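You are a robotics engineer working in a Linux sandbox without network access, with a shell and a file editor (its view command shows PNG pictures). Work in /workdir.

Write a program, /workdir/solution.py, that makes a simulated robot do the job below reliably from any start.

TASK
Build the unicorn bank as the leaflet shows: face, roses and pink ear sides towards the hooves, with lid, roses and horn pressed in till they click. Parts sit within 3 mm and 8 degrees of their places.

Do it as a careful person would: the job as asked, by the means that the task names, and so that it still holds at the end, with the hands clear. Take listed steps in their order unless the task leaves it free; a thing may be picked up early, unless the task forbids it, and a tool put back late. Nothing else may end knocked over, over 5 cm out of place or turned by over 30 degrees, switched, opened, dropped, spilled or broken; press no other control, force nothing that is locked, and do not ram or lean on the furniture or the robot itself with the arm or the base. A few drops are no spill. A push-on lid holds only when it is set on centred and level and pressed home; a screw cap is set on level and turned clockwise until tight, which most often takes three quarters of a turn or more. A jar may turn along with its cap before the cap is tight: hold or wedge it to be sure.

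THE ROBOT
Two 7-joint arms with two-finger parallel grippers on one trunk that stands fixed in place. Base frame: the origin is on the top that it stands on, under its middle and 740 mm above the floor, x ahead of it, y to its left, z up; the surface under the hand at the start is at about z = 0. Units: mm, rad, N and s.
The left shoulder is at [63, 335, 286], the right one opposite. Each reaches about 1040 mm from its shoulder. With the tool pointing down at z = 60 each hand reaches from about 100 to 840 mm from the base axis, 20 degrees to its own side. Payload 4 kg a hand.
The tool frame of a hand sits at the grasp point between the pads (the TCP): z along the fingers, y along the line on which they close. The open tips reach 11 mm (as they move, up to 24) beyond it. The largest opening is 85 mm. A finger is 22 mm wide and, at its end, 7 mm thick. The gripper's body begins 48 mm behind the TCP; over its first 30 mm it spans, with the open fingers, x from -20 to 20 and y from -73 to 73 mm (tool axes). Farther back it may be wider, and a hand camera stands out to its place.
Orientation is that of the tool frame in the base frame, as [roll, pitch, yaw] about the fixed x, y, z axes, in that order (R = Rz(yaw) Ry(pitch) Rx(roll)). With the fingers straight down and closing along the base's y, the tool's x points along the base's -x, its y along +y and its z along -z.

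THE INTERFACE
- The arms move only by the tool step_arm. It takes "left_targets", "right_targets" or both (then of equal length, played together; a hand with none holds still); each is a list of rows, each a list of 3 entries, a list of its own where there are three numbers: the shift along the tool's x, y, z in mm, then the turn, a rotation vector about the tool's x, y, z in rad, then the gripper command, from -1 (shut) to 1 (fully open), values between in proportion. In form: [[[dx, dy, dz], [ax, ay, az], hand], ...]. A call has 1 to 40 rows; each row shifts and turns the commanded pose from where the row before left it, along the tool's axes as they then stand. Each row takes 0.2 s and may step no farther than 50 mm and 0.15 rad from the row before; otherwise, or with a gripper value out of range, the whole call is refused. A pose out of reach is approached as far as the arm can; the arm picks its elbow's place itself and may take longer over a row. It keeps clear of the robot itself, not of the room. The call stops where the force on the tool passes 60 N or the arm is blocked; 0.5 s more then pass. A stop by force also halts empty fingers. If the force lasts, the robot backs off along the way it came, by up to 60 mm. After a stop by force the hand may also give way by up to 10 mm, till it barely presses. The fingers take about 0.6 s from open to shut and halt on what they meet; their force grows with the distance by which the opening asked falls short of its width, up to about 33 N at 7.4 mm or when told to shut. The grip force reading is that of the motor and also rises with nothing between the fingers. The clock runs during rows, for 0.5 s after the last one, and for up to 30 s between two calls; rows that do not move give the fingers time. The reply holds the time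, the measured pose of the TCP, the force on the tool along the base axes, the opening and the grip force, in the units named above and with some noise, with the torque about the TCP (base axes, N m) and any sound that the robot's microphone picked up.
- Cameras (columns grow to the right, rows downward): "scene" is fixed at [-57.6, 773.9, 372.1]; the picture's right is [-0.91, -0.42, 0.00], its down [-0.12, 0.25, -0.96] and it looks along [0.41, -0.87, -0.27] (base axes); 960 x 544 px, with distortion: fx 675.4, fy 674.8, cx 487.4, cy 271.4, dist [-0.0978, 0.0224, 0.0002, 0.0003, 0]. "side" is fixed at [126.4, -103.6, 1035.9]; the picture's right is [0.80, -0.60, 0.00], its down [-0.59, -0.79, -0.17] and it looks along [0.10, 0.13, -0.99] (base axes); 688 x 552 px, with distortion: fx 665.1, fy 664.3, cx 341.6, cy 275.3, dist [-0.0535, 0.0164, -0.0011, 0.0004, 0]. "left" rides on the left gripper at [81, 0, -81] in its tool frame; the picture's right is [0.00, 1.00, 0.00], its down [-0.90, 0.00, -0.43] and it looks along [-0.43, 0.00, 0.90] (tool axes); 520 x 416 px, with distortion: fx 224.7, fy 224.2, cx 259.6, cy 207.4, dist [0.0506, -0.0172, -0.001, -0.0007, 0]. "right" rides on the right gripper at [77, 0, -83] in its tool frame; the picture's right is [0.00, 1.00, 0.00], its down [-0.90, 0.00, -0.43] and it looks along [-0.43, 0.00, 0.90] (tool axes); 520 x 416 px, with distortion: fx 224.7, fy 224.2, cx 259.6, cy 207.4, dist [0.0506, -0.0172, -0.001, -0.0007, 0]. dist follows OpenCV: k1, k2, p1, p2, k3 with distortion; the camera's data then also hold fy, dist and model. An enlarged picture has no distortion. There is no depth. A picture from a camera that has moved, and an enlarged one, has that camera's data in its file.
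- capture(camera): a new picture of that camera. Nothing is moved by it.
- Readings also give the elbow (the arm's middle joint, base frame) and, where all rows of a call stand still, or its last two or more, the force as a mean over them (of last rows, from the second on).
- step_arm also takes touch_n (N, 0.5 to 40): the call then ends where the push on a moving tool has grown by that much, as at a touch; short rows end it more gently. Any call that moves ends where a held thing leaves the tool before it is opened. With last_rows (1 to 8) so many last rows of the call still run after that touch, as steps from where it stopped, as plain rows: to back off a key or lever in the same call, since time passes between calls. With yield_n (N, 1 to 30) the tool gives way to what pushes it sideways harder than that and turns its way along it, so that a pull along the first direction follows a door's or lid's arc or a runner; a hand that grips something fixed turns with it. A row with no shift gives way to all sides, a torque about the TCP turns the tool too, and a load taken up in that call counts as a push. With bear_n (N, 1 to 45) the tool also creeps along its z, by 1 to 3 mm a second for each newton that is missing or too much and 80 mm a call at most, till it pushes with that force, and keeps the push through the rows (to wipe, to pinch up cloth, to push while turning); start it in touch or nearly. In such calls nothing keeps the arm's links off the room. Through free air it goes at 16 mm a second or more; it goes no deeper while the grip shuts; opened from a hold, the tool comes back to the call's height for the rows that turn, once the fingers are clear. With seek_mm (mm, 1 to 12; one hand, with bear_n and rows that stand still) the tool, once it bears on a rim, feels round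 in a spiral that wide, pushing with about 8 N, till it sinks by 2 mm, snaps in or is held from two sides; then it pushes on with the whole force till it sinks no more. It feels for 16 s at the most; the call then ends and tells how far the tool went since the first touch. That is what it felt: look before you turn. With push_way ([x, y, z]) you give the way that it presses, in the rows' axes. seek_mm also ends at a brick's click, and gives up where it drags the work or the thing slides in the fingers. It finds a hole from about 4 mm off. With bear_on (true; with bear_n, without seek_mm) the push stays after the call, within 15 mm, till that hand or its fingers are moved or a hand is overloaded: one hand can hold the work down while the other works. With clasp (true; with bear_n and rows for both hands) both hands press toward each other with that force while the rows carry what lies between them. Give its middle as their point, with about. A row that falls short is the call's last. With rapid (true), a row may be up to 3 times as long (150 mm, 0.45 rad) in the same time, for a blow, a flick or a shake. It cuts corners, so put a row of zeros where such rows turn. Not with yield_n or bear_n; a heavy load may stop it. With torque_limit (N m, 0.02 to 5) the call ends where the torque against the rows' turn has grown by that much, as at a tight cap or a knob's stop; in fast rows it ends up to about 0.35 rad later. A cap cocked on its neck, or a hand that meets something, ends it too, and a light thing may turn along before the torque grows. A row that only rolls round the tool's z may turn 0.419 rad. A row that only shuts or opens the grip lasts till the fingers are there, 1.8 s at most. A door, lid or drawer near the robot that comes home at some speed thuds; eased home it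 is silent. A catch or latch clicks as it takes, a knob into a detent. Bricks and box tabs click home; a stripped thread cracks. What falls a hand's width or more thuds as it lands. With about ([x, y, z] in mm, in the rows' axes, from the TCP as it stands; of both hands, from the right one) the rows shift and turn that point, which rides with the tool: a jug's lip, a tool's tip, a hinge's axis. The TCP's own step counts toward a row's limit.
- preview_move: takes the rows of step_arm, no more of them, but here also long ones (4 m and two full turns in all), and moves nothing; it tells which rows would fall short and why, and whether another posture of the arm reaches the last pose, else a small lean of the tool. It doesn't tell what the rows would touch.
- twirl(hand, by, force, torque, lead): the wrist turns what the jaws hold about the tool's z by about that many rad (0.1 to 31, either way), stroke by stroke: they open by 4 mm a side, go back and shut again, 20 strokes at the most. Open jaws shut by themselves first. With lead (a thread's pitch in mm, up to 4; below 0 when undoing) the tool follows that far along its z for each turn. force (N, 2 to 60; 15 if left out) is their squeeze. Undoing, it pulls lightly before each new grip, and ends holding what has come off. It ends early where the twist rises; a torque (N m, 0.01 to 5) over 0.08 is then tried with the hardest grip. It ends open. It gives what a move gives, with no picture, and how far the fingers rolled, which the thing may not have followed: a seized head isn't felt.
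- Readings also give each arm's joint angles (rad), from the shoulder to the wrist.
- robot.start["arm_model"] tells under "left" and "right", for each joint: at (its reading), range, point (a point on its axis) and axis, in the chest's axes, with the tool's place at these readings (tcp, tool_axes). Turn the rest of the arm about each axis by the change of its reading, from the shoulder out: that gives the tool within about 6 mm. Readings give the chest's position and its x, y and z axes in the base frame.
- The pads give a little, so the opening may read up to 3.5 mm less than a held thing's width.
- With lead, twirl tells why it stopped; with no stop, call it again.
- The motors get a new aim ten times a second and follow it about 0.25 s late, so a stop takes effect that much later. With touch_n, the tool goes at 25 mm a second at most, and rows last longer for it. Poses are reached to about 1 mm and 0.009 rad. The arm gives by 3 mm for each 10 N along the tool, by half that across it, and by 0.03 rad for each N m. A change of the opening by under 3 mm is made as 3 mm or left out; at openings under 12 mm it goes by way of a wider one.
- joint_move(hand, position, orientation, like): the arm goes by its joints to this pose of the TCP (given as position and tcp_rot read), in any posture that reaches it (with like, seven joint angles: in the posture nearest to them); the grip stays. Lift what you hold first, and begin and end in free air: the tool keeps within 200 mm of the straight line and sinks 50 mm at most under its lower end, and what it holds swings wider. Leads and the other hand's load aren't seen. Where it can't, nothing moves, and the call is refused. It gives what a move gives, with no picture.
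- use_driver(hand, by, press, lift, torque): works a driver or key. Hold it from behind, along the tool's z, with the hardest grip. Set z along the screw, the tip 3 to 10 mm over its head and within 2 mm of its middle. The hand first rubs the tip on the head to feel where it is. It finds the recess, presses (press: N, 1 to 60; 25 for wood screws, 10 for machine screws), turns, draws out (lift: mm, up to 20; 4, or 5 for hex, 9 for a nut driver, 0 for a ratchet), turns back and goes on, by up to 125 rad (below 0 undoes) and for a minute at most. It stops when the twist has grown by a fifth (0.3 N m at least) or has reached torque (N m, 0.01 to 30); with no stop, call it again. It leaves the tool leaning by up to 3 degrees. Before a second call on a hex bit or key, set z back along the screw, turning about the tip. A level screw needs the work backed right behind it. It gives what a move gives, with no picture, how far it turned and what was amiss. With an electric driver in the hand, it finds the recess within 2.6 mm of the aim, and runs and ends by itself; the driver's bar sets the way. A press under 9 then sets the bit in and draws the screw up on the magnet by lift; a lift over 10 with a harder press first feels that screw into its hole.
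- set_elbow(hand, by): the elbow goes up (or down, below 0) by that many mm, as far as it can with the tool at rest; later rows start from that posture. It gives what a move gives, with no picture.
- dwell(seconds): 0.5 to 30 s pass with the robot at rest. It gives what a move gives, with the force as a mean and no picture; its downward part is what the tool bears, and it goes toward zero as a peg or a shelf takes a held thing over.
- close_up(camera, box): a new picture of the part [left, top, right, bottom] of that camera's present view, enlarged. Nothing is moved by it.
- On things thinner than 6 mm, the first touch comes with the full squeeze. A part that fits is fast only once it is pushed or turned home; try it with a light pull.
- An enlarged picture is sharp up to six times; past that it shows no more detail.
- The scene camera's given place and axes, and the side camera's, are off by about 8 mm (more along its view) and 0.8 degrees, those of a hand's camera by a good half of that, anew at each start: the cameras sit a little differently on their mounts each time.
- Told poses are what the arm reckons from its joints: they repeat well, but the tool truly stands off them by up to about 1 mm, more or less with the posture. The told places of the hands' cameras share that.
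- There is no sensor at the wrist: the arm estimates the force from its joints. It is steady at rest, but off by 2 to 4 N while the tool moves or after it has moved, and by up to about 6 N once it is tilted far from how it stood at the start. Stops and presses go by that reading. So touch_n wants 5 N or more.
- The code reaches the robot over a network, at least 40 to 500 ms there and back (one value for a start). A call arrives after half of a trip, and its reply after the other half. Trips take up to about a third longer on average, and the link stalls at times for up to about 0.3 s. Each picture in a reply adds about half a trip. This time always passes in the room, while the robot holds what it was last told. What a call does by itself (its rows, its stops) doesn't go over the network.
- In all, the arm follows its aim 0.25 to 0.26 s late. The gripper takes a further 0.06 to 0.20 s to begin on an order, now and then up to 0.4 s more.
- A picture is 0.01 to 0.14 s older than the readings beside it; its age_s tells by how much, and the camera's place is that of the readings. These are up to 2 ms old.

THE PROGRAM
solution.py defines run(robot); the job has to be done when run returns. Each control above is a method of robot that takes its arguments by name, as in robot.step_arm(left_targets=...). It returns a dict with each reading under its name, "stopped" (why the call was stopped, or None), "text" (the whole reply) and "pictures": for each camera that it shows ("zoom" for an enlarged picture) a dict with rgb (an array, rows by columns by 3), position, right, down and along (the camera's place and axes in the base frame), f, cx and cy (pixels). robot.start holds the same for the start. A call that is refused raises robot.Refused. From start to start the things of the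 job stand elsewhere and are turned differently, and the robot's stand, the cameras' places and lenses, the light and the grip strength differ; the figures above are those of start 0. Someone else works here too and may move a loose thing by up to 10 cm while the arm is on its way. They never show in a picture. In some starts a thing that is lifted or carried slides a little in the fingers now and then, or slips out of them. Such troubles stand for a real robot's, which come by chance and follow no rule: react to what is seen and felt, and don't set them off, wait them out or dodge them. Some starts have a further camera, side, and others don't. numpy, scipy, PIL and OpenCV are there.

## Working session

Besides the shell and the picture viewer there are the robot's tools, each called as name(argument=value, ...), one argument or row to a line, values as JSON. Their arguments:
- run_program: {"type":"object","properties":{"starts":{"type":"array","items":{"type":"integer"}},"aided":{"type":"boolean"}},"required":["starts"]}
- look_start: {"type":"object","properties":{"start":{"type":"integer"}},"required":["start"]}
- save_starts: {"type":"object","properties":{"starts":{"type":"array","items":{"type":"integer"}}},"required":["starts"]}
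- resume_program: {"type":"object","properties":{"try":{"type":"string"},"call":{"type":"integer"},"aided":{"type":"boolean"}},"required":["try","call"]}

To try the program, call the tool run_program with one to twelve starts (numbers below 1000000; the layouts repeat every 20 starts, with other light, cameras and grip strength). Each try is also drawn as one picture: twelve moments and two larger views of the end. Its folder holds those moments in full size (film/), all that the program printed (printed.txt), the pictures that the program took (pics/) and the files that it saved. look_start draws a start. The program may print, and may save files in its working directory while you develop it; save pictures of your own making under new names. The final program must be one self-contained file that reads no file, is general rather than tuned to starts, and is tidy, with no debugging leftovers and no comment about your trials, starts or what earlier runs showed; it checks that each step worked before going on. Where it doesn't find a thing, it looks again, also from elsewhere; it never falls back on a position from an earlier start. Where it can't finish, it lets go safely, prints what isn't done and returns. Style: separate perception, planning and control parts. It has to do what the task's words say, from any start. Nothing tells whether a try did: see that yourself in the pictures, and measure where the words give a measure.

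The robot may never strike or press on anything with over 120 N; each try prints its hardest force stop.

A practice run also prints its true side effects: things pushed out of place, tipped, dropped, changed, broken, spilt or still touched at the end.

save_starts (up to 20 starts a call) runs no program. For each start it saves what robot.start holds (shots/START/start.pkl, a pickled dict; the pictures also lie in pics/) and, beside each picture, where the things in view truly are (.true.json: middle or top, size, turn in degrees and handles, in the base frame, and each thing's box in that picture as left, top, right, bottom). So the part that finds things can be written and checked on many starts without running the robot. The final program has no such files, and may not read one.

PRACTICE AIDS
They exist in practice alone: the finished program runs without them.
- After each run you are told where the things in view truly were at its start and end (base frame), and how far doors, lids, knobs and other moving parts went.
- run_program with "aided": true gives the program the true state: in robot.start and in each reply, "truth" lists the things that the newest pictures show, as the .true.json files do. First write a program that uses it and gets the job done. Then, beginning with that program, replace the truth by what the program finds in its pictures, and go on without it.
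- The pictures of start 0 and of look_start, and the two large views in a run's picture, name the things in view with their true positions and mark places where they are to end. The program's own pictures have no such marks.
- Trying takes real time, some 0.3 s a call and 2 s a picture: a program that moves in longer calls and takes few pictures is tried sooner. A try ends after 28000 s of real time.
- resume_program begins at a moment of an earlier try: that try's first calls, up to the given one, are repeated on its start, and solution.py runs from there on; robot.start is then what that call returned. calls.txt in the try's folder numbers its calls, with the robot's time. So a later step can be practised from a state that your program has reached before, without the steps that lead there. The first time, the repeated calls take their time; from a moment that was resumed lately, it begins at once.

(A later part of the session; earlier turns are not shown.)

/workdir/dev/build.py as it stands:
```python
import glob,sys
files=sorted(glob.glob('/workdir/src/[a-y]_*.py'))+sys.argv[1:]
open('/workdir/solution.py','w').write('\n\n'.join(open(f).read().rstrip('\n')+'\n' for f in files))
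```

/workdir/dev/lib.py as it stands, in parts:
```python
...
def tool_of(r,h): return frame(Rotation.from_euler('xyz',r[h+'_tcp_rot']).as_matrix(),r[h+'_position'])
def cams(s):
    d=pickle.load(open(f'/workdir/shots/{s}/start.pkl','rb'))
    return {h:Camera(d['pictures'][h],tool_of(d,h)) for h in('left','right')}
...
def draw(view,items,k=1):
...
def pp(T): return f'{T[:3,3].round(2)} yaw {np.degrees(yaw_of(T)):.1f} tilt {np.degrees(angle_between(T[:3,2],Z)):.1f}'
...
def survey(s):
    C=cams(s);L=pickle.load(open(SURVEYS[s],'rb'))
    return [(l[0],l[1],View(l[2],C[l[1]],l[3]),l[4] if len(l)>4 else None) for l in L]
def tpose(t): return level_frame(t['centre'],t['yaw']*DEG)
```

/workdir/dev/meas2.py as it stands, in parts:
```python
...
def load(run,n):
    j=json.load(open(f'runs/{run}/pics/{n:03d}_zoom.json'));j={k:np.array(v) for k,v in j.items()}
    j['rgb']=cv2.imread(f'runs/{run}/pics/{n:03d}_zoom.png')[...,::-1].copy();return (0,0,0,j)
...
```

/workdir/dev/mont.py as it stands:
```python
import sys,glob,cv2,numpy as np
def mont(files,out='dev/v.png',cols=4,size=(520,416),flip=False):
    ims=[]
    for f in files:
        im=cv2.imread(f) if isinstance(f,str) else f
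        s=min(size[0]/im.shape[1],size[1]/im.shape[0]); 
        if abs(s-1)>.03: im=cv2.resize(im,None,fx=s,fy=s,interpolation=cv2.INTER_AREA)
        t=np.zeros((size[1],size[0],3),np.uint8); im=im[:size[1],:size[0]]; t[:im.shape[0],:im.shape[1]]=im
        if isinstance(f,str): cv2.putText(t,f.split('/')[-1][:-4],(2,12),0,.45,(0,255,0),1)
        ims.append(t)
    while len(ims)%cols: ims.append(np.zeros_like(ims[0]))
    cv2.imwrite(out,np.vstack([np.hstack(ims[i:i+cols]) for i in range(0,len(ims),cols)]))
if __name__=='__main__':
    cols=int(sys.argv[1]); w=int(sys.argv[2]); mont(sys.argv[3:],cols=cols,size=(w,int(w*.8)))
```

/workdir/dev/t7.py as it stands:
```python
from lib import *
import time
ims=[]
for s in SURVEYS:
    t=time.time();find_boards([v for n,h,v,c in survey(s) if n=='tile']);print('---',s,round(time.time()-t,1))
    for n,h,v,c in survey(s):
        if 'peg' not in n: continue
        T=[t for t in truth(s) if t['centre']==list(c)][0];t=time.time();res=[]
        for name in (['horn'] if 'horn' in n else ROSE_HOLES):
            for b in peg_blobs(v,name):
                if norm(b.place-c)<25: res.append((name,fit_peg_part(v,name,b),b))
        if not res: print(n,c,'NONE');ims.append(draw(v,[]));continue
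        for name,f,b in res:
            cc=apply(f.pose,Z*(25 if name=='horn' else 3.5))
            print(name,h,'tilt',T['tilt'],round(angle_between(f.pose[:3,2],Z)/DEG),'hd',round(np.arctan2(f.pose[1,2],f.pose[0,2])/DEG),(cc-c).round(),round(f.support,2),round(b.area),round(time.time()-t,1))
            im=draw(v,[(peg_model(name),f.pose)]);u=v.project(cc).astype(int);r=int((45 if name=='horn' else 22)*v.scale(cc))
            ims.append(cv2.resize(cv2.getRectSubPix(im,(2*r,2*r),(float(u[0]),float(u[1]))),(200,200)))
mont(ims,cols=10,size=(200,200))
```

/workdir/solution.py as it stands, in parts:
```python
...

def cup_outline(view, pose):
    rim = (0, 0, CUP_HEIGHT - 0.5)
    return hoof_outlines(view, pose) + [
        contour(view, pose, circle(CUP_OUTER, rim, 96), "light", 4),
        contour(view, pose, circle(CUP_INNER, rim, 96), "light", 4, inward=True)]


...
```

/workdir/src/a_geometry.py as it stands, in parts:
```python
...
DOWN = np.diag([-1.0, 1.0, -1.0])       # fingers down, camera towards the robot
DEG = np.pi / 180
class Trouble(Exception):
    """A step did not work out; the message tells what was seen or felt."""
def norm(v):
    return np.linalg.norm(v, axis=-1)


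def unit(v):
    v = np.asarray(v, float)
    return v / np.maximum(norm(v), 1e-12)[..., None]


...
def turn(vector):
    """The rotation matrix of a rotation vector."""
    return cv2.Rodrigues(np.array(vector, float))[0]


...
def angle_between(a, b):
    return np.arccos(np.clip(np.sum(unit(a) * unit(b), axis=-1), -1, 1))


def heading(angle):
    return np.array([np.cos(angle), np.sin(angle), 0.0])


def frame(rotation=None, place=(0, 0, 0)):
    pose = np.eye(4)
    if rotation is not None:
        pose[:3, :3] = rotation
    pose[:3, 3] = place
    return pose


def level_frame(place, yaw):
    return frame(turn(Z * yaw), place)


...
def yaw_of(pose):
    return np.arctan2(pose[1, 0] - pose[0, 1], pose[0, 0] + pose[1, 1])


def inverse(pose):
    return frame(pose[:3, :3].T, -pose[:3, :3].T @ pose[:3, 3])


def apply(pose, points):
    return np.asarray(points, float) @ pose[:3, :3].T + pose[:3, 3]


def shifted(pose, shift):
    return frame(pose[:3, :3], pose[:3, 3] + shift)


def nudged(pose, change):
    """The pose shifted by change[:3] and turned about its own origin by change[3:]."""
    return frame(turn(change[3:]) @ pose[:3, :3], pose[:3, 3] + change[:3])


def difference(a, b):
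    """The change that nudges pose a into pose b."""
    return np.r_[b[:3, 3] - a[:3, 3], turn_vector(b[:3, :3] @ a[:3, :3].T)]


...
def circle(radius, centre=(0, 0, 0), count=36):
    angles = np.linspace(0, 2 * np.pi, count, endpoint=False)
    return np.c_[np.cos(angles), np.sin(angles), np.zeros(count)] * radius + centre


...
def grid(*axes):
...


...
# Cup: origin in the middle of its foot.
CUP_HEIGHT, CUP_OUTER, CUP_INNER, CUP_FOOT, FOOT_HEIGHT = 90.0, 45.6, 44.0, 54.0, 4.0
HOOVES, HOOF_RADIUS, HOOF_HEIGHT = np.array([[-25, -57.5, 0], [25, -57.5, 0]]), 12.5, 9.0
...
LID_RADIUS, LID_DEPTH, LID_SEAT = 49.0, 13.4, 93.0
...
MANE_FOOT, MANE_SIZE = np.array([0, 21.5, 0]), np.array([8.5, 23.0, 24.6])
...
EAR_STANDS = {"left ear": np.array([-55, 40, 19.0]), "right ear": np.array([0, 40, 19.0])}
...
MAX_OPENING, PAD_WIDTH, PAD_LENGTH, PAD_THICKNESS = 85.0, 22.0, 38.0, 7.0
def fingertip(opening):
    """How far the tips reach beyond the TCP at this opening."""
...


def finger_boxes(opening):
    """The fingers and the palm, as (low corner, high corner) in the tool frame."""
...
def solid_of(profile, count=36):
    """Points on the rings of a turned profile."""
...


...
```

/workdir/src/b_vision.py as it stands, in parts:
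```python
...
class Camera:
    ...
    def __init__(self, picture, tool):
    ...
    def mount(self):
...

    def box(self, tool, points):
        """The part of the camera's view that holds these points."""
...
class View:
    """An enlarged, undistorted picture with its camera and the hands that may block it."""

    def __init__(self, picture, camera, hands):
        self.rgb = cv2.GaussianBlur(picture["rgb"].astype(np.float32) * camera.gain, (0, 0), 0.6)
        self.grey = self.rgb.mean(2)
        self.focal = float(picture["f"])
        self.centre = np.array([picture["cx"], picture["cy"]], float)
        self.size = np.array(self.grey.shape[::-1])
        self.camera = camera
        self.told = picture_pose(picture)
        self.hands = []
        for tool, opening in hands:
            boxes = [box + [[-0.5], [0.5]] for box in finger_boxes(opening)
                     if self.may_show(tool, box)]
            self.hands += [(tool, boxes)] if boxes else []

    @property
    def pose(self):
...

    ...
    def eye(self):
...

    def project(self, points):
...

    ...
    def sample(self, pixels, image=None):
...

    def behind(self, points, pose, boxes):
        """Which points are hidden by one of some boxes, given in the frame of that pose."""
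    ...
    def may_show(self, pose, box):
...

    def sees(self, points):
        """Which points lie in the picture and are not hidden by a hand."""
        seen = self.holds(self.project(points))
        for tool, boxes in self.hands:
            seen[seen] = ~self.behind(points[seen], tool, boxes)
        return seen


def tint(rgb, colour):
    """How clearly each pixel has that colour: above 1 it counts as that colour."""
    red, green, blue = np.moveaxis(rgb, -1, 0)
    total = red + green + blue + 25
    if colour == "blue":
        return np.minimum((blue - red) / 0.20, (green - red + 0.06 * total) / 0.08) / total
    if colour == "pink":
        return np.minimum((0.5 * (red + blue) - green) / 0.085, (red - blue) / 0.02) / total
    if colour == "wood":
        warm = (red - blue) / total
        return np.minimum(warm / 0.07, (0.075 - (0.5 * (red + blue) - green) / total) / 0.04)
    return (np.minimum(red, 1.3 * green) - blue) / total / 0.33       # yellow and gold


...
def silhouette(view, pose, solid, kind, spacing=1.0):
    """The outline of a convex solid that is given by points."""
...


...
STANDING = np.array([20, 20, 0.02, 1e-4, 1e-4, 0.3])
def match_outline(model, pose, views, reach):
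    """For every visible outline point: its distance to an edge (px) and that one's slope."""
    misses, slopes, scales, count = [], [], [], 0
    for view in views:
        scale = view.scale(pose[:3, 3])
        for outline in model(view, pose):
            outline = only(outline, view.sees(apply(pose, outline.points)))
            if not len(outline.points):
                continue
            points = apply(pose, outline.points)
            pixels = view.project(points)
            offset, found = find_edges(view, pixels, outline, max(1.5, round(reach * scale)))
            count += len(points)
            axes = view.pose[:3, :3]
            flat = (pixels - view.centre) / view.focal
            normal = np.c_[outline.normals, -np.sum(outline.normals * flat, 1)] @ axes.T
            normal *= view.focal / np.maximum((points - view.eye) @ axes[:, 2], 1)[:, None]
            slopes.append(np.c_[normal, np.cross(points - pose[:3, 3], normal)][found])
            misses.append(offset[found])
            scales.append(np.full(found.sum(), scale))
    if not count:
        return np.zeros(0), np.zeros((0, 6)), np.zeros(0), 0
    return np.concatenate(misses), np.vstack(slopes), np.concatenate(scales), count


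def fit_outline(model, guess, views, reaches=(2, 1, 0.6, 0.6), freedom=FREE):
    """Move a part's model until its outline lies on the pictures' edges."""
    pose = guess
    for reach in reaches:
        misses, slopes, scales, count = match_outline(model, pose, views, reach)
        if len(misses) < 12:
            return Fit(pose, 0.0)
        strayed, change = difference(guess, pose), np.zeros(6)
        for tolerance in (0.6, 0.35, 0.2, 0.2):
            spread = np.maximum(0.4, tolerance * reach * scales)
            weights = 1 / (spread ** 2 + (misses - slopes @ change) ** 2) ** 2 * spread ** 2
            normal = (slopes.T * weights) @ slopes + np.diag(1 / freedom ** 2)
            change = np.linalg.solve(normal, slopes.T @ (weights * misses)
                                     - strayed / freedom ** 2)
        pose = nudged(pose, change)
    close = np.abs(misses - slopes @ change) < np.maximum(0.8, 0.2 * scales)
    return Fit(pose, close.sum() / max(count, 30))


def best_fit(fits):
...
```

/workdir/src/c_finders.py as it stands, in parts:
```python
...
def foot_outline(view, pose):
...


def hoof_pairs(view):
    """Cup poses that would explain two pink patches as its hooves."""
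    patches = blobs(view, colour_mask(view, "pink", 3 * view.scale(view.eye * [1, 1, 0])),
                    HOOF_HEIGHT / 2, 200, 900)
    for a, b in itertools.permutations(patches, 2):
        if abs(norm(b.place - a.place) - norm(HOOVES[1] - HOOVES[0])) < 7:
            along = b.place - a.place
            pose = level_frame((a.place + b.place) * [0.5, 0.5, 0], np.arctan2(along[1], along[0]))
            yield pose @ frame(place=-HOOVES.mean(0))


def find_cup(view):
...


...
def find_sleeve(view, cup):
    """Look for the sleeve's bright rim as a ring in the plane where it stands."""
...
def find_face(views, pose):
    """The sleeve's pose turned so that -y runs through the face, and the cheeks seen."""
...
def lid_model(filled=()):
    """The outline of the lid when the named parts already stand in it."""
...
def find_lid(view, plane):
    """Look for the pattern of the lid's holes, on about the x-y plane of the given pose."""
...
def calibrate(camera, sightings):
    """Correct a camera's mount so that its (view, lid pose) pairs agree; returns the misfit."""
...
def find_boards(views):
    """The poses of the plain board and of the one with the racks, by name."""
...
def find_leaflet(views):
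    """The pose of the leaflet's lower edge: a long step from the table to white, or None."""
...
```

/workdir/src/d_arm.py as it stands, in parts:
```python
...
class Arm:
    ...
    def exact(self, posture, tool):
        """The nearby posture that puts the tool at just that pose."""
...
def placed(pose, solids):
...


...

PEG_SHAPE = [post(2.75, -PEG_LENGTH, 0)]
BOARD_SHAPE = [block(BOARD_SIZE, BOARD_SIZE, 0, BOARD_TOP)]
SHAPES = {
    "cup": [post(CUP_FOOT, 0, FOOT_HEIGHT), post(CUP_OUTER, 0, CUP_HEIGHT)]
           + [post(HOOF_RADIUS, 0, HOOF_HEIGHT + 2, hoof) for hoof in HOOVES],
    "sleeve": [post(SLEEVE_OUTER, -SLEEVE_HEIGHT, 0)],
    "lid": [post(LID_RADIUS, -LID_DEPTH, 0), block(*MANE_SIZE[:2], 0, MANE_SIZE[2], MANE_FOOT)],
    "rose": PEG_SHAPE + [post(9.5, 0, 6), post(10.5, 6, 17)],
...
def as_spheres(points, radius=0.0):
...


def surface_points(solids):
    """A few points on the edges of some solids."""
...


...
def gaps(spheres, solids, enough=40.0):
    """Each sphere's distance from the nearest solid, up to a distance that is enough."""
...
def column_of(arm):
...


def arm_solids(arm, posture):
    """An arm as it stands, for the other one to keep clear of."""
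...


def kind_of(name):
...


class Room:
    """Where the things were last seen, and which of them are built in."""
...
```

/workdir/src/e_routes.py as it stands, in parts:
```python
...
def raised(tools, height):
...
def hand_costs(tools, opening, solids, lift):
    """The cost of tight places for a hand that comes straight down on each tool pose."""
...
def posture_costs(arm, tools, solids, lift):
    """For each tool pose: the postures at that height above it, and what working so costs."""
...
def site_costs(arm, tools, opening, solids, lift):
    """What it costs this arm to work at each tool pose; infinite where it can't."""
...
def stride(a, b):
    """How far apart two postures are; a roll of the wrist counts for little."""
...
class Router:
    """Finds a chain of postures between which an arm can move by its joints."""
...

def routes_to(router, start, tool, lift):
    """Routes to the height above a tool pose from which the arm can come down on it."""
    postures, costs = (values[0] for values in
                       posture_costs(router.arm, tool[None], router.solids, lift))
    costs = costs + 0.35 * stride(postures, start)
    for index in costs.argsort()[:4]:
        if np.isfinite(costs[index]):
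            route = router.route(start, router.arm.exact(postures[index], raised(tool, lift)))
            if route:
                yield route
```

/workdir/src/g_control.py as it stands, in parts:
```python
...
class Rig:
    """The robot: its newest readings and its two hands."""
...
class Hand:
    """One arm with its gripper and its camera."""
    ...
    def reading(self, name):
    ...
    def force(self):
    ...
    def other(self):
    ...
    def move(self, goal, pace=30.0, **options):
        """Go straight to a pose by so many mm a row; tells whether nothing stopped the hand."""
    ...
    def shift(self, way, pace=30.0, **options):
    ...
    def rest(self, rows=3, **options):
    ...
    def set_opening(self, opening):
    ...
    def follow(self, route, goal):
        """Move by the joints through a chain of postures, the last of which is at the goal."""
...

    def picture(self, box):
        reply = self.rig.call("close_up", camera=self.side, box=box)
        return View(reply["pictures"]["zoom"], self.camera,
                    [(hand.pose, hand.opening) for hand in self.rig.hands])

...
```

```bash
cd /workdir && python3 - <<'EOF'
s=open('src/b_vision.py').read()
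s=s.replace('''    return (np.minimum(red, 1.3 * green) - blue) / total / 0.33       # yellow and gold''','''    return np.minimum((red - blue) / 0.37, (green - blue) / 0.2) / (red + blue + 16)  # also gold''')
open('src/b_vision.py','w').write(s)
EOF
python3 dev/t7.py | grep -i horn; cat > dev/t9.py <<'EOF'
from lib import *
C=cams(17);L=pickle.load(open('runs/004_start17/log.pkl','rb'))
V=lambda tag:[View(l[3],C[l[1]],[(tool_of(l[2],l[1]),85)]) for l in L if l[0]==tag]
lid,w=calibrate(C['left'],[(v,find_lid(v,frame(place=(0,0,20))).pose) for v in V('lid')])
vs=V('cup');f=fit_outline(foot_outline,find_cup(vs[0]).pose,vs);print(pp(f.pose),f.support)
ims=[]
for v in vs:
    print(pp(find_cup(v).pose),v.eye-f.pose[:3,3])
    for r0,z in((45,90),(54,4)):
        a,r=np.meshgrid(np.arange(0,360,.4)*DEG,np.arange(r0-5,r0+5,.1))
        im=v.sample(v.project(apply(f.pose,np.dstack([r*np.cos(a),r*np.sin(a),r*0+z]))))[...,::-1].clip(0,255).astype(np.uint8).copy();im[::10,::20]=(0,255,0);im[50,::5]=(0,0,255);ims.append(im)
mont(ims,cols=2,size=(900,100));a=cv2.imread('dev/v.png')
mont([draw(v,[(foot_outline,f.pose)],1.15) for v in vs[:3]],cols=3,size=(600,480));cv2.imwrite('dev/v.png',np.vstack([a,cv2.imread('dev/v.png')]))
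EOF
python3 dev/t9.py
```

```text
horn right tilt 102 101 hd 177 [-4.  1.  5.] 0.8 825 0.2
horn right tilt 80 86 hd -14 [ -7.   5. -18.] 0.69 584 0.2
horn right tilt 102 102 hd 13 [ -2.   1. -16.] 0.72 635 0.2
horn right tilt 102 103 hd 13 [ -5.  -2. -13.] 0.81 657 0.2
horn right tilt 83 84 hd -172 [  5.   3. -14.] 0.7 674 0.1
horn right tilt 83 82 hd -172 [ 1.  2. -8.] 0.65 697 0.1
horn right tilt 102 101 hd -77 [ 2. -2. -7.] 0.72 807 0.1
horn left tilt 85 87 hd -59 [ 3. -3.  4.] 0.71 712 0.1
horn right tilt 85 85 hd -60 [ 1. -2. -8.] 0.78 724 0.1
horn right tilt 86 86 hd 52 [ 2.  2. -1.] 0.61 691 0.1
horn right tilt 87 88 hd 57 [  1.   0. -10.] 0.74 758 0.1
horn right tilt 102 98 hd -152 [  6.  -7. -14.] 0.69 677 0.2
[339.61  83.84   0.52] yaw -88.0 tilt 0.1 0.6006051437216339
[339.79  83.7    0.  ] yaw -88.1 tilt 0.0 [ -3.598  -3.527 304.535]
[224.69  80.08   0.  ] yaw 91.4 tilt 0.0 [-159.541   80.198  242.187]
[339.78  83.86   0.  ] yaw -88.2 tilt 0.0 [ -12.304 -106.458  283.018]
[339.56  83.9    0.01] yaw -88.0 tilt 0.0 [ 49.69   -3.841 299.6  ]
```

View /workdir/dev/v.png

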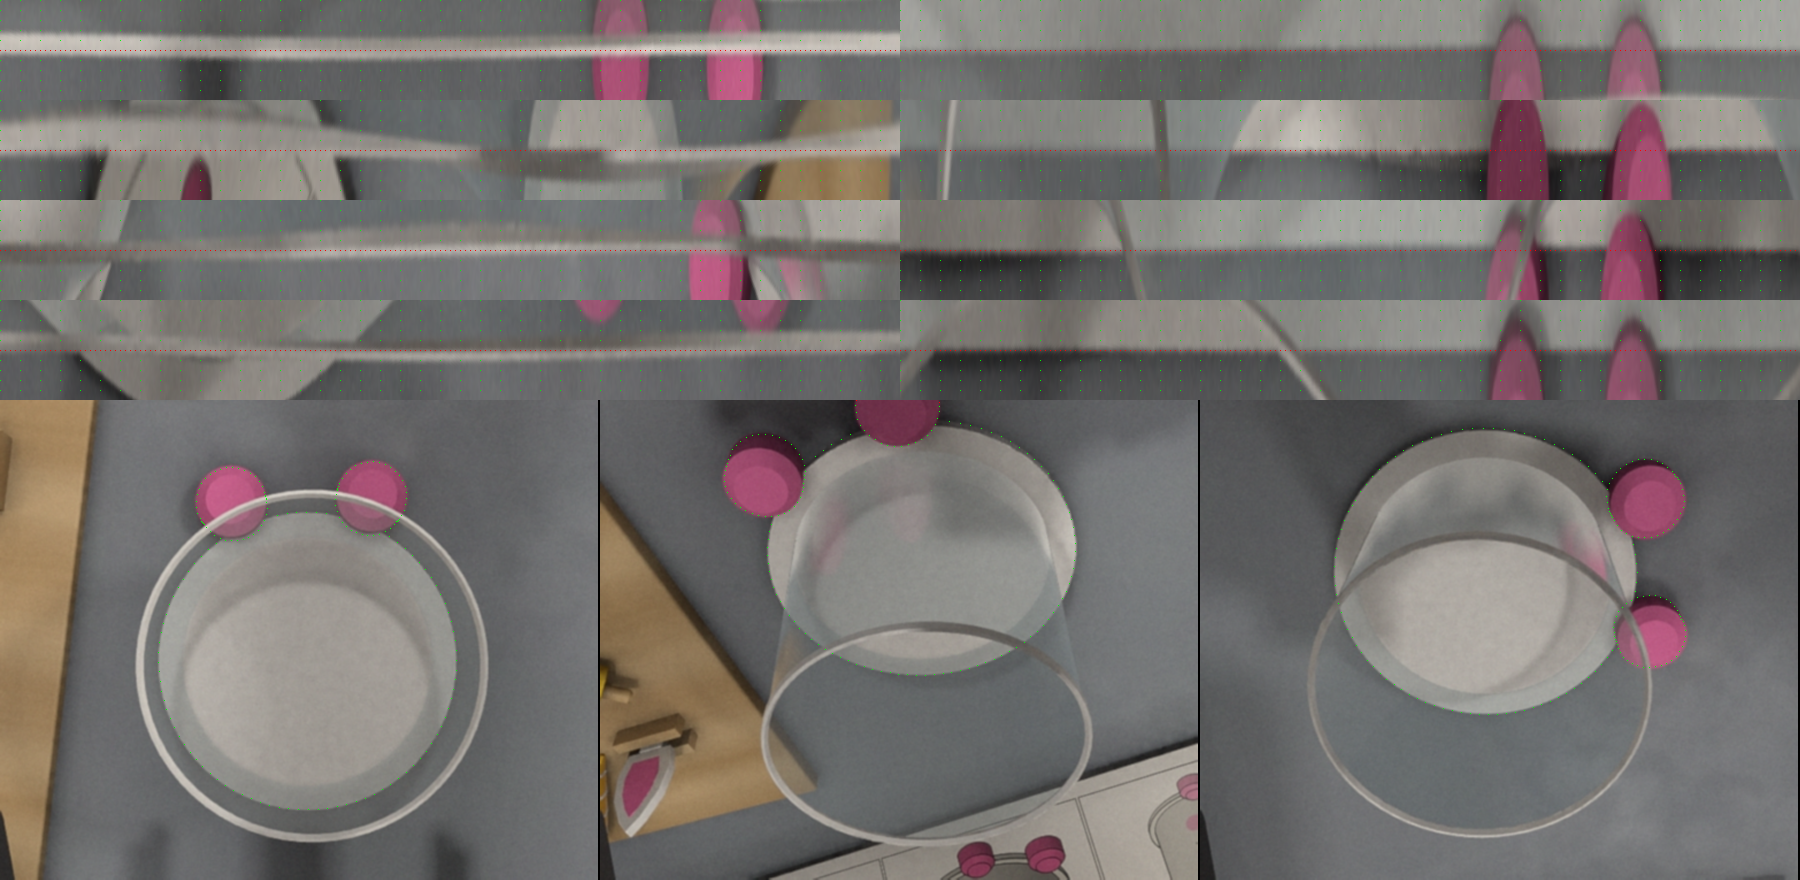

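```bash
cd /workdir && python3 - <<'EOF'
s=open('src/b_vision.py').read()
s=s.replace('''    misses, slopes, scales, count = [], [], [], 0
    for view in views:
        scale = view.scale(pose[:3, 3])
        for outline in model(view, pose):
''','''    misses, slopes, scales, count, total = [], [], [], 0, 0
    for view in views:
        scale = view.scale(pose[:3, 3])
        for outline in model(view, pose):
            total += len(outline.points)
''')
s=s.replace('''    return np.concatenate(misses), np.vstack(slopes), np.concatenate(scales), count
''','''    return (np.concatenate(misses), np.vstack(slopes), np.concatenate(scales),
            max(count, total / 2, 30))
''')
s=s.replace("close.sum() / max(count, 30))","close.sum() / count)")
s=s.replace('''    def __init__(self, picture, camera, hands):
''','''    def __init__(self, picture, camera, blockers):
''').replace('''        self.hands = []
        for tool, opening in hands:
            boxes = [box + [[-0.5], [0.5]] for box in finger_boxes(opening)
                     if self.may_show(tool, box)]
            self.hands += [(tool, boxes)] if boxes else []
''','''        self.blockers = []
        for pose, boxes in blockers:
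            boxes = [box + [[-0.5], [0.5]] for box in boxes if self.may_show(pose, box)]
            self.blockers += [(pose, boxes)] if boxes else []
''').replace('''        for tool, boxes in self.hands:
            seen[seen] = ~self.behind(points[seen], tool, boxes)
''','''        for pose, boxes in self.blockers:
            seen[seen] = ~self.behind(points[seen], pose, boxes)
''').replace("with its camera and the hands that may block it.","with its camera and the boxes that may block it.").replace("are not hidden by a hand.","are not hidden.")
open('src/b_vision.py','w').write(s)

s=open('src/a_geometry.py').read()
s=s.replace("CUP_HEIGHT, CUP_OUTER, CUP_INNER, CUP_FOOT, FOOT_HEIGHT = 90.0, 45.6, 44.0, 54.0, 4.0","CUP_HEIGHT, CUP_OUTER, CUP_FOOT, FOOT_HEIGHT = 90.0, 45.4, 53.9, 4.0")
open('src/a_geometry.py','w').write(s)

s=open('src/c_finders.py').read()
s=s.replace('''def hoof_pairs''','''def cup_outline(view, pose):
    rim = solid_of([(CUP_HEIGHT - 2, CUP_OUTER), (CUP_HEIGHT, CUP_OUTER)], 96)
    return foot_outline(view, pose) + [silhouette(view, pose, rim, "any", 3)]


def hoof_pairs''')
open('src/c_finders.py','w').write(s)

s=open('src/d_arm.py').read()
s=s.replace('''PEG_SHAPE = ''','''def boxes_of(solid):
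    """The solid's pose, and boxes in it that together cover it."""
    corners = [solid.half + 1.1 * solid.radius * heading(angle * DEG) for angle in (20, 37, 53, 70)]
    return solid.pose, [np.array([-corner, corner]) for corner in corners[:4 if solid.radius else 1]]


PEG_SHAPE = ''')
open('src/d_arm.py','w').write(s)

s=open('src/e_routes.py').read()
a=s.index('def routes_to')
s=s[:a]+'''def routes_to(router, start, tools, costs, opening, lift):
    """The best of some tool poses, each with a route to the height above it.

    From there the arm can come straight down on the pose with its fingers at that opening.
    """
    arm, solids = router.arm, router.solids
    postures, working = posture_costs(arm, tools, solids, lift)
    working = working + 0.35 * stride(postures, start)
    costs = costs + working.min(1)
    fit = np.isfinite(costs)
    if fit.any():
        costs[fit] += hand_costs(tools[fit], opening, router.hand_solids, lift)
    for index in costs.argsort()[:6]:
        for choice in working[index].argsort()[:2]:
            if np.isfinite(costs[index] + working[index, choice]):
                goal = arm.exact(postures[index, choice], raised(tools[index], lift))
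                route = router.route(start, goal)
                if route:
                    yield tools[index], route
'''
s=s.replace('''def routes_to(router, start, tools, costs, opening, lift):''','''def routes_to(router, start, tools, costs, opening, lift, near):''').replace("hand_costs(tools[fit], opening, router.hand_solids, lift)","hand_costs(tools[fit], opening, near + column_of(arm), lift)")
open('src/e_routes.py','w').write(s)

s=open('src/g_control.py').read()
a=s.index('    def picture(self')
s=s[:a]+'''    def picture(self, box, of=None):
        """An enlarged picture; what the hand holds blocks it, unless it is a picture of that."""
        reply = self.rig.call("close_up", camera=self.side, box=box)
        blockers = [(hand.pose, finger_boxes(hand.opening)) for hand in self.rig.hands]
        if self.held not in (None, of):
            blockers += map(boxes_of, placed(self.pose @ self.grip, SHAPES[kind_of(self.held)]))
        return View(reply["pictures"]["zoom"], self.camera, blockers)

    def look_at(self, point, radius, of=None):
        """A picture of a ball round that point."""
        axes = (self.pose @ self.camera.mount)[:3, :3]
        return self.picture(self.camera.box(self.pose, circle(radius, count=8) @ axes.T + point), of)

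    def obstacles(self, room, without=()):
        return room.solids((self.held, *without)) + arm_solids(self.other.arm, self.other.posture)

    def travel(self, room, tools, costs=0.0, lift=0.0, opening=None, among=()):
        """Go to the height above the best of some tool poses, and return that pose.

        The fingers may come down among the named things.
        """
        load = [] if self.held is None else \\
            apply(self.grip, surface_points(SHAPES[kind_of(self.held)]))
        router = Router(self.arm, self.obstacles(room), self.opening, load)
        for _ in range(3):
            start = self.posture
            for tool, route in routes_to(router, start, tools, costs, opening or self.opening,
                                         lift, self.obstacles(room, among)):
                try:
                    self.follow(route, raised(tool, lift))
                    return tool
                except self.rig.robot.Refused:
                    if stride(start, self.posture) > 0.05:
                        break
            else:
                break
        raise Trouble(f"no clear way for the {self.side} hand")

    def line_up(self, goal, height):
        """Come down to a height above a pose, and take out what the joints leave off."""
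        goal, offset = raised(goal, height), np.zeros(6)
        for _ in range(3):
            self.move(raised(nudged(goal, offset), 10))
            self.shift(-10 * Z, pace=2.5)
            error = difference(self.pose, goal)
            if norm(error[:2]) < 0.3 and norm(error[3:]) < 0.006:
                break
            offset += error * 0.9
'''
open('src/g_control.py','w').write(s)
s=open('dev/lib.py').read()
s=s.replace("View(l[2],C[l[1]],l[3])","View(l[2],C[l[1]],[(t,finger_boxes(o)) for t,o in l[3]])")
open('dev/lib.py','w').write(s)
EOF
cat > src/f_grasps.py <<'EOF'
# ======================================================================================
# Planning: viewpoints and grasps
# ======================================================================================

def tilted_tools(yaws, tilts):
    """Tool orientations, by degrees of yaw and of tilt towards the camera's side."""
    return np.array([turn(Z * yaw * DEG) @ turn(Y * tilt * DEG) @ DOWN
                     for yaw in yaws for tilt in tilts])


def viewpoints(camera, point, span):
    """Tool poses from which the camera has the point that far off, clear of the fingers."""
    mark = camera.mount[:3, 3] + span * unit(Z - 0.2 * X)
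    return np.array([frame(rotation, point - rotation @ mark)
                     for rotation in tilted_tools(range(0, 360, 20), range(-45, 46, 15))])


def sight_lines(camera, tools, point):
    return unit((tools @ camera.mount)[:, :3, 3] - point)


def blocked_sight(camera, tools, point, solids):
    """A cost for the tool poses from which something stands before the point."""
    lines = point + sight_lines(camera, tools, point)[:, None] * np.arange(22, 130, 8)[:, None]
    return np.clip(1 - gaps(as_spheres(lines), solids).min(1) / 12, 0, 1) * 4


def pinch(point, pointing, closing, depth, width, offset=0.0):
    """The tool pose at which the pads hold a point, so far from their tips and middles."""
    across = np.cross(closing, pointing)
    return frame(np.column_stack([across, closing, pointing]),
                 point + pointing * (depth - fingertip(width)) - across * offset)


def sleeve_grasps():
    """Pinches on the wall, by preference upright and with a cheek towards the camera."""
    for angle, side, tilt in grid(np.arange(0, 360, 15) * DEG, (-1, 1), (-20 * DEG, 0, 20 * DEG)):
        closing = side * heading(angle)
        grasp = pinch(47.0 * heading(angle), turn(closing * tilt) @ -Z, closing, 13.0, 4.0)
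        camera = apply(grasp, 80 * X) * [1, 1, 0]
        yield grasp, 2 * abs(tilt) + 1.5 * (angle_between(camera, -Y) > 60 * DEG)


def lid_grasps():
    """Pinches on the mane's sides, by preference upright and with the holes in sight."""
    for side, tilt in grid((-1, 1), np.arange(-60, 61, 15) * DEG):
        pointing = turn(X * tilt) @ -Z
        depth = (12.0 - 0.5 * PAD_WIDTH * abs(np.sin(tilt))) / np.cos(tilt)
        grasp = pinch(MANE_FOOT + 15.5 * Z, pointing, side * X, depth, MANE_SIZE[0])
        yield grasp, 1.5 * tilt ** 2 + 0.4 * (grasp[1, 0] > 0)
EOF
cat > dev/x4.py <<'EOF'
import pickle,time
np.set_printoptions(precision=3,suppress=True,linewidth=170)
def pp(T): return f'{T[:3,3].round(2)} yaw {np.degrees(yaw_of(T)):.1f} tilt {np.degrees(angle_between(T[:3,2],Z)):.1f}'
LOG=[];N=[0]
_call=Rig.call
def call(self,control,**k):
    r=_call(self,control,**k);N[0]+=1
    extra=[l for l in r['text'].split('\n') if not l.startswith(('time','left_','right_','chest','stops so'))]
    if control!='close_up' and extra: print('   #',N[0],control,extra)
    return r
Rig.call=call
_pic=Hand.picture
def pic(self,box,of=None):
    v=_pic(self,box,of);LOG.append((N[0],self.side,self.camera.correction,v.blockers,self.pose,self.opening));pickle.dump(LOG,open('log.pkl','wb'));return v
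Hand.picture=pic
def grasp_plan(hand,room,name,gr,goal,opening,among):
    G=np.array([g for g,_ in gr]);c=np.array([c for _,c in gr])
    c=c+site_costs(hand.arm,goal@G,12,hand.obstacles(room,(name,*among)),100)
    return G,c
def setup(robot):
    rig=Rig(robot);room=Room();left,right=rig.hands
    room.poses['leaflet']=level_frame((420,50,0),-np.pi/2);V=[]
    for hand,y in((right,-250),(left,80),(left,300)):
        yaws=np.arange(-30,31,10);hand.travel(room,np.array([frame(R,(310,y,380)) for R in tilted_tools(yaws,[0])]),np.abs(yaws)/30)
        V+=[hand.picture(b) for b in ([0,0,310,248],[210,0,520,248])]
    right.travel(room,np.array([frame(R,(300,-420,400)) for R in tilted_tools(range(0,360,30),[0])]))
    P=room.poses;P.update(find_boards(V));P['leaflet']=find_leaflet(V)
    P['cup']=best_fit(map(find_cup,V[2:])).pose;P['lid']=best_fit(find_lid(v,frame(place=(0,0,20))) for v in V[2:]).pose;P['sleeve']=best_fit(find_sleeve(v,P['cup']) for v in V[2:]).pose
    for n in EAR_STANDS: P[n]=P['rack']@frame(place=EAR_STANDS[n])
    for k in P: print(k,pp(P[k]))
    return rig,room,V
def calib(hand,room):
    P=room.poses;S=[];used=[]
    for span in(190,150,190,150):
        p=P['lid'][:3,3];T=viewpoints(hand.camera,p,span);sl=sight_lines(hand.camera,T,p)
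        c=blocked_sight(hand.camera,T,p,room.solids(['lid']))+8*np.maximum(angle_between(sl,Z)-35*DEG,0)
        for u in used: c=c+3*np.maximum(0,45*DEG-angle_between(T[:,:3,2],u[:3,2]))+2*np.maximum(0,60*DEG-angle_between(T[:,:3,1],u[:3,1]))
        used.append(hand.travel(room,T,c));v=hand.look_at(p,62);f=find_lid(v,P['lid']);print('lid',N[0],pp(f.pose),round(f.support,2));P['lid']=f.pose;S.append((v,f.pose))
    P['lid'],w=calibrate(hand.camera,S);print('calibrated',pp(P['lid']),round(w,2),difference(np.eye(4),hand.camera.correction))
def run(robot):
    rig,room,V=setup(robot);hand=rig.hands[0];P=room.poses
    calib(hand,room)
    P['cup']=best_fit(map(find_cup,V[2:])).pose;P['sleeve']=best_fit(find_sleeve(v,P['cup']) for v in V[2:]).pose
    # sleeve
    vs=[]
    for i in range(3):
        p=P['sleeve'][:3,3]-40*Z;T=viewpoints(hand.camera,p,240);sl=sight_lines(hand.camera,T,p)
        c=blocked_sight(hand.camera,T,p,room.solids(['sleeve']))+6*np.abs(angle_between(sl,Z)-40*DEG)
        for v in vs: c=c+3*np.maximum(0,110*DEG-angle_between(sl*[1,1,0],(v.eye-p)*[1,1,0]))
        hand.travel(room,T,c);vs.append(hand.look_at(p,85));f=fit_outline(sleeve_outline,P['sleeve'],vs,(5,3,2,1,.6))
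        P['sleeve'],n=find_face(vs,f.pose);print('sleeve',N[0],pp(P['sleeve']),round(f.support,2),n)
        if n==2: break
    goal=P['cup']@frame(place=Z*(CUP_HEIGHT+15))
    G,c=grasp_plan(hand,room,'sleeve',list(sleeve_grasps()),goal,30,['cup'])
    hand.asked=30;hand.rest(1)
    tool=hand.travel(room,P['sleeve']@G,c,70,30,['sleeve']);g=inverse(P['sleeve'])@tool
    v=hand.look_at(P['sleeve'][:3,3],65);f=fit_outline(sleeve_outline,P['sleeve'],[v]+vs);print('gate',N[0],pp(f.pose),round(f.support,2));P['sleeve']=f.pose
    hand.move(raised(f.pose@g,25));print(hand.move(f.pose@g,5,touch_n=8));hand.set_opening(0);hand.rest(3);print('width',hand.opening,hand.reading('finger_force'))
    hand.held='sleeve';hand.grip=inverse(hand.pose)@f.pose;hand.shift(70*Z,15)
    def inhand(model,r):
        T=hand.pose@hand.grip;v=hand.look_at(T[:3,3],r,hand.held);f=fit_outline(model,T,[v],(4,2,1,.6,.6));print('in hand',N[0],difference(T,f.pose),round(f.support,2));hand.grip=inverse(hand.pose)@f.pose
    inhand(sleeve_outline,65)
    tool=goal@inverse(hand.grip);hand.travel(room,tool[None],0,115,12,['cup'])
    hand.move(shifted(hand.aim,-75*unit(tool[:3,0]*[1,1,0])));v=hand.look_at(P['cup'][:3,3]+50*Z,90)
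    f=fit_outline(cup_outline,P['cup'],[v],(5,3,2,1,.6),STANDING);print('cup',N[0],pp(P['cup']),'->',pp(f.pose),round(f.support,2));P['cup']=f.pose
    inhand(sleeve_outline,65)
    goal=P['cup']@frame(place=Z*(CUP_HEIGHT+15));tool=goal@inverse(hand.grip)
    hand.move(raised(tool,100));hand.line_up(tool,76);print('lined',difference(hand.pose,raised(tool,76)))
    for d,pace in((12,1.5),(30,4),(34,4)):
        ok=hand.shift(-d*Z,pace,touch_n=6);print(ok,pp(hand.pose@hand.grip),hand.force)
        if not ok: break
    inhand(sleeve_outline,65)
    hand.set_opening(24);hand.rest(3);hand.held=None;hand.shift(80*Z)
    v=hand.look_at(P['cup'][:3,3]+80*Z,75);f=fit_outline(sleeve_outline,P['cup']@frame(place=Z*89),[v],(4,2,1,.6));print('sleeve on',N[0],pp(f.pose),round(f.support,2));P['sleeve']=f.pose
    # lid
    goal=P['cup']@frame(place=Z*LID_SEAT)
    G,c=grasp_plan(hand,room,'lid',list(lid_grasps()),goal,26,[])
    tool=hand.travel(room,P['lid']@G,c,70,24);g=inverse(P['lid'])@tool
    v=hand.look_at(P['lid'][:3,3],65);f=fit_outline(lid_model(),P['lid'],[v]);print('gate',N[0],pp(f.pose),round(f.support,2));P['lid']=f.pose
    hand.move(raised(f.pose@g,30));print(hand.move(f.pose@g,5,touch_n=8));hand.set_opening(0);hand.rest(3);print('width',hand.opening,hand.reading('finger_force'))
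    hand.held='lid';hand.grip=inverse(hand.pose)@f.pose;hand.shift(70*Z,15)
    inhand(lid_model(),65)
    tool=goal@inverse(hand.grip);hand.travel(room,tool[None],0,80,12)
    hand.move(shifted(hand.aim,-75*unit(tool[:3,0]*[1,1,0])));v=hand.look_at(P['sleeve'][:3,3],70)
    f=fit_outline(sleeve_outline,P['sleeve'],[v],(5,3,2,1,.6));print('sleeve',N[0],pp(f.pose),round(f.support,2))
    inhand(lid_model(),65)
    goal[:2,3]=f.pose[:2,3];tool=goal@inverse(hand.grip)
    hand.move(raised(tool,50));hand.line_up(tool,15);print('lined',difference(hand.pose,raised(tool,15)))
    ok=hand.shift(-20*Z,1,touch_n=6);print(ok,pp(hand.pose@hand.grip),hand.force)
    for i in range(6):
        hand.shift(-2*Z,1);hand.rest(3);print(N[0],pp(hand.pose@hand.grip),hand.force)
        if hand.force[2]>35: break
    inhand(lid_model(),65)
    hand.set_opening(24);hand.rest(3);hand.held=None;hand.shift(80*Z)
    v=hand.look_at(goal[:3,3],65);f=fit_outline(lid_model(),goal,[v],(4,2,1,.6));print('lid on',N[0],pp(f.pose),round(f.support,2));P['lid']=f.pose
    pickle.dump((P,[h.camera.correction for h in rig.hands]),open('state.pkl','wb'))
EOF
python3 dev/build.py dev/x4.py && python3 -c "import solution"
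```

```text
(no output)
```

run_program(
  starts=[17],
)

```text
start 17: the program crashed; ended at 81 s after 38 calls; force stops 0; side effects: kit bank wrap is still touched; picture: runs/012_start17/film.png
truly, at the start (base frame, mm): bank cup middle [331.0, 85.0, 45.0], turned -88.0 degrees; face sleeve middle [373.0, 451.0, 49.0], turned -26.0 degrees; foam ear middle [361.0, -50.0, 35.0], turned -97.0 degrees; foam ear middle [354.0, -105.0, 35.0], turned -97.0 degrees; maned bank lid middle [236.0, 336.0, 28.0], turned -158.0 degrees; peg rose middle [179.0, 213.0, 10.0], turned -10.0 degrees; peg rose middle [206.0, -14.0, 10.0], turned 62.0 degrees; peg rose middle [323.0, -46.0, 19.0], turned -52.0 degrees; peg horn middle [382.0, -105.0, 17.0], turned 130.0 degrees; bank first parts board middle [314.0, 339.0, 5.0], turned -87.0 degrees; bank second parts board middle [314.0, -100.0, 11.0], turned -97.0 degrees; leaflet middle [575.0, 89.0, 133.0], turned -90.0 degrees
truly, at the end (base frame, mm): bank cup middle [331.0, 85.0, 45.0], turned -88.0 degrees; face sleeve middle [372.0, 451.0, 119.0], turned -25.0 degrees; foam ear middle [361.0, -50.0, 35.0], turned -97.0 degrees; foam ear middle [354.0, -105.0, 35.0], turned -97.0 degrees; maned bank lid middle [236.0, 336.0, 28.0], turned -158.0 degrees; peg rose middle [179.0, 213.0, 10.0], turned -10.0 degrees; peg rose middle [206.0, -14.0, 10.0], turned 62.0 degrees; peg rose middle [323.0, -46.0, 19.0], turned -52.0 degrees; peg horn middle [382.0, -105.0, 17.0], turned 130.0 degrees; bank first parts board middle [313.0, 339.0, 5.0], turned -87.0 degrees; leaflet middle [575.0, 89.0, 133.0], turned -90.0 degrees
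leaflet [477.  87.   0.] yaw -90.0 tilt 0.0
rack [309.19 -96.24  -0.01] yaw -96.6 tilt 0.0
board [309.13 343.69   0.  ] yaw 3.0 tilt 0.0
cup [334.04  89.37   4.18] yaw -87.8 tilt 0.3
lid [230.97 339.81  27.64] yaw -158.3 tilt 0.5
sleeve [371.12 461.59  92.75] yaw -0.0 tilt 7.4
left ear [355.24 -46.2   18.99] yaw -96.6 tilt 0.0
right ear [ 348.92 -100.83   18.99] yaw -96.6 tilt 0.0
lid 14 [232.17 338.    26.84] yaw -158.2 tilt 0.4 1.0
lid 16 [238.91 337.94  26.5 ] yaw -158.2 tilt 0.3 1.0
lid 18 [240.57 334.03  26.17] yaw -158.2 tilt 0.2 1.0
lid 21 [231.83 334.87  26.86] yaw -158.3 tilt 0.5 1.0
calibrated [235.97 334.99  21.11] yaw -157.6 tilt 0.3 0.13 [-2.248  1.304  5.406 -0.001 -0.011 -0.009]
sleeve 24 [374.61 454.34  90.02] yaw 14.0 tilt 7.8 0.97 0
sleeve 26 [374.78 454.96  90.89] yaw -26.0 tilt 7.4 0.54 1
sleeve 29 [374.83 456.16  90.82] yaw -26.1 tilt 8.4 0.51 2
   # 30 step_arm ["left joints allow a turn about the tool's z of: [4.189, -1.92]"]
gate 32 [374.69 456.29  90.83] yaw -26.1 tilt 8.6 0.5
   # 33 step_arm ["left joints allow a turn about the tool's z of: [2.094, -6.283]"]
   # 34 step_arm ["left joints allow a turn about the tool's z of: [2.094, -6.283]"]
True
   # 35 step_arm ["left joints allow a turn about the tool's z of: [2.094, -6.283]"]
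   # 36 step_arm ["left joints allow a turn about the tool's z of: [2.094, -6.283]"]
width 3.1 39.6
   # 37 step_arm ["left joints allow a turn about the tool's z of: [2.094, -6.283]"]
in hand 38 [-0.072 -0.128 -1.069 -0.002 -0.007  0.001] 0.91
Traceback (most recent call last):
  File "solution.py", line 1497, in run
    tool=goal@inverse(hand.grip);hand.travel(room,tool[None],0,115,12,['cup'])
                                 ~~~~~~~~~~~^^^^^^^^^^^^^^^^^^^^^^^^^^^^^^^^^^
  File "solution.py", line 1421, in travel
    raise Trouble(f"no clear way for the {self.side} hand")
<run_path>.Trouble: no clear way for the left hand
```

```bash
cd /workdir && python3 - <<'EOF'
s=open('dev/x4.py').read()
s=s.replace("    r=_call(self,control,**k);N[0]+=1\n","""    try: r=_call(self,control,**k)
    except self.robot.Refused as e: print('   refused',control,e,k if control=='joint_move' else '');raise
    N[0]+=1
""").replace("'stops so'))","'stops so','left joints','right joints'))")
s=s.replace("def grasp_plan","""_rt=routes_to
def routes_to(*a):
    pickle.dump((a[0].arm.__dict__,[tuple(s) for s in a[0].solids],a[0].spheres,a[1:6],[tuple(s) for s in a[6]]),open('route.pkl','wb'))
    return _rt(*a)
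def grasp_plan""")
open('dev/x4.py','w').write(s)
EOF
python3 dev/build.py dev/x4.py; python3 -c "
import numpy as np;print(np.load('dev/cal17.npy'))"; python3 dev/t1.py 2>&1 | sed -n 1,7p | cut -c1-150; ls runs/012_start17/pics | grep png | tr '\n' ' '
```

```text
[-3.25730160e+00  2.31698134e-01  3.29296496e+00 -6.65519346e-03
 -6.12975916e-03  7.24305746e-03  2.34444721e+02  3.38753866e+02
  2.24809737e+01  2.23466965e+02  3.66747864e+02  2.24308846e+01
  2.51473078e+02  3.65343958e+02  2.24359203e+01  2.03890185e+02
  3.46683319e+02  2.25119153e+01  2.66236027e+02  3.37242073e+02
  2.23404098e+01  2.12036101e+02  3.16022683e+02  2.23522604e+01]
Traceback (most recent call last):
  File "/workdir/dev/t1.py", line 6, in <module>
    for v in V('lid'):
             ~^^^^^^^
  File "/workdir/dev/t1.py", line 4, in <lambda>
    V=lambda tag:[View(l[3],C[l[1]],[(tool_of(l[2],l[1]),85)]) for l in L if l[0]==tag]
                  ~~~~^^^^^^^^^^^^^^^^^^^^^^^^^^^^^^^^^^^^^^^^
000_left.png 000_right.png 000_scene.png 000_side.png 002_zoom.png 003_zoom.png 007_zoom.png 008_zoom.png 011_zoom.png 012_zoom.png 017_zoom.png 020_zoom.png 022_zoom.png 026_zoom.png 031_zoom.png 033_zoom.png 037_zoom.png 041_zoom.png 048_zoom.png 
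```

run_program(
  starts=[17],
)

```text
start 17: the program crashed; ended at 70 s after 35 calls; force stops 0; side effects: kit bank wrap is still touched; picture: runs/013_start17/film.png
truly, at the start (base frame, mm): bank cup middle [331.0, 85.0, 45.0], turned -88.0 degrees; face sleeve middle [373.0, 451.0, 49.0], turned -26.0 degrees; foam ear middle [361.0, -50.0, 35.0], turned -97.0 degrees; foam ear middle [354.0, -105.0, 35.0], turned -97.0 degrees; maned bank lid middle [236.0, 336.0, 28.0], turned -158.0 degrees; peg rose middle [179.0, 213.0, 10.0], turned -10.0 degrees; peg rose middle [206.0, -14.0, 10.0], turned 62.0 degrees; peg rose middle [323.0, -46.0, 19.0], turned -52.0 degrees; peg horn middle [382.0, -105.0, 17.0], turned 130.0 degrees; bank first parts board middle [314.0, 339.0, 5.0], turned -87.0 degrees; bank second parts board middle [314.0, -100.0, 11.0], turned -97.0 degrees; leaflet middle [575.0, 89.0, 133.0], turned -90.0 degrees
truly, at the end (base frame, mm): bank cup middle [331.0, 85.0, 45.0], turned -88.0 degrees; face sleeve middle [374.0, 451.0, 119.0], turned -25.0 degrees; foam ear middle [361.0, -50.0, 35.0], turned -97.0 degrees; foam ear middle [354.0, -105.0, 35.0], turned -97.0 degrees; maned bank lid middle [236.0, 336.0, 28.0], turned -158.0 degrees; peg rose middle [179.0, 213.0, 10.0], turned -10.0 degrees; peg rose middle [206.0, -14.0, 10.0], turned 62.0 degrees; peg rose middle [323.0, -46.0, 19.0], turned -52.0 degrees; peg horn middle [382.0, -105.0, 17.0], turned 130.0 degrees; bank first parts board middle [314.0, 339.0, 5.0], turned -87.0 degrees; leaflet middle [575.0, 89.0, 133.0], turned -90.0 degrees
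leaflet [477.  90.   0.] yaw -90.0 tilt 0.0
rack [309.16 -96.26  -0.01] yaw -96.6 tilt 0.0
board [309.1  343.63   0.  ] yaw 3.0 tilt 0.0
cup [334.08  89.3    3.97] yaw -87.7 tilt 0.2
lid [230.94 340.06  26.09] yaw -157.9 tilt 0.8
sleeve [371.04 461.45  92.98] yaw -0.0 tilt 7.4
left ear [355.21 -46.21  18.99] yaw -96.6 tilt 0.0
right ear [ 348.9  -100.85   18.99] yaw -96.6 tilt 0.0
lid 14 [232.49 337.78  26.8 ] yaw -158.2 tilt 0.3 1.0
lid 16 [238.89 338.17  26.61] yaw -158.2 tilt 0.3 1.0
lid 18 [240.43 334.14  26.61] yaw -158.3 tilt 0.3 1.0
lid 21 [231.75 334.71  26.92] yaw -158.3 tilt 0.5 1.0
calibrated [236.04 335.    22.28] yaw -158.2 tilt 0.2 0.09 [-3.563  0.804  4.272 -0.003 -0.005 -0.   ]
sleeve 24 [374.61 455.58  90.78] yaw 13.0 tilt 7.6 0.99 0
sleeve 26 [374.7 456.3  90.7] yaw -24.0 tilt 8.4 0.79 2
gate 29 [374.91 456.35  90.66] yaw -24.0 tilt 8.4 0.81
True
width 3.1 39.2
in hand 35 [ 0.713 -0.458 -0.435  0.004  0.005 -0.001] 0.9
Traceback (most recent call last):
  File "solution.py", line 1503, in run
    tool=goal@inverse(hand.grip);hand.travel(room,tool[None],0,115,12,['cup'])
                                 ~~~~~~~~~~~^^^^^^^^^^^^^^^^^^^^^^^^^^^^^^^^^^
  File "solution.py", line 1421, in travel
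    raise Trouble(f"no clear way for the {self.side} hand")
<run_path>.Trouble: no clear way for the left hand
```

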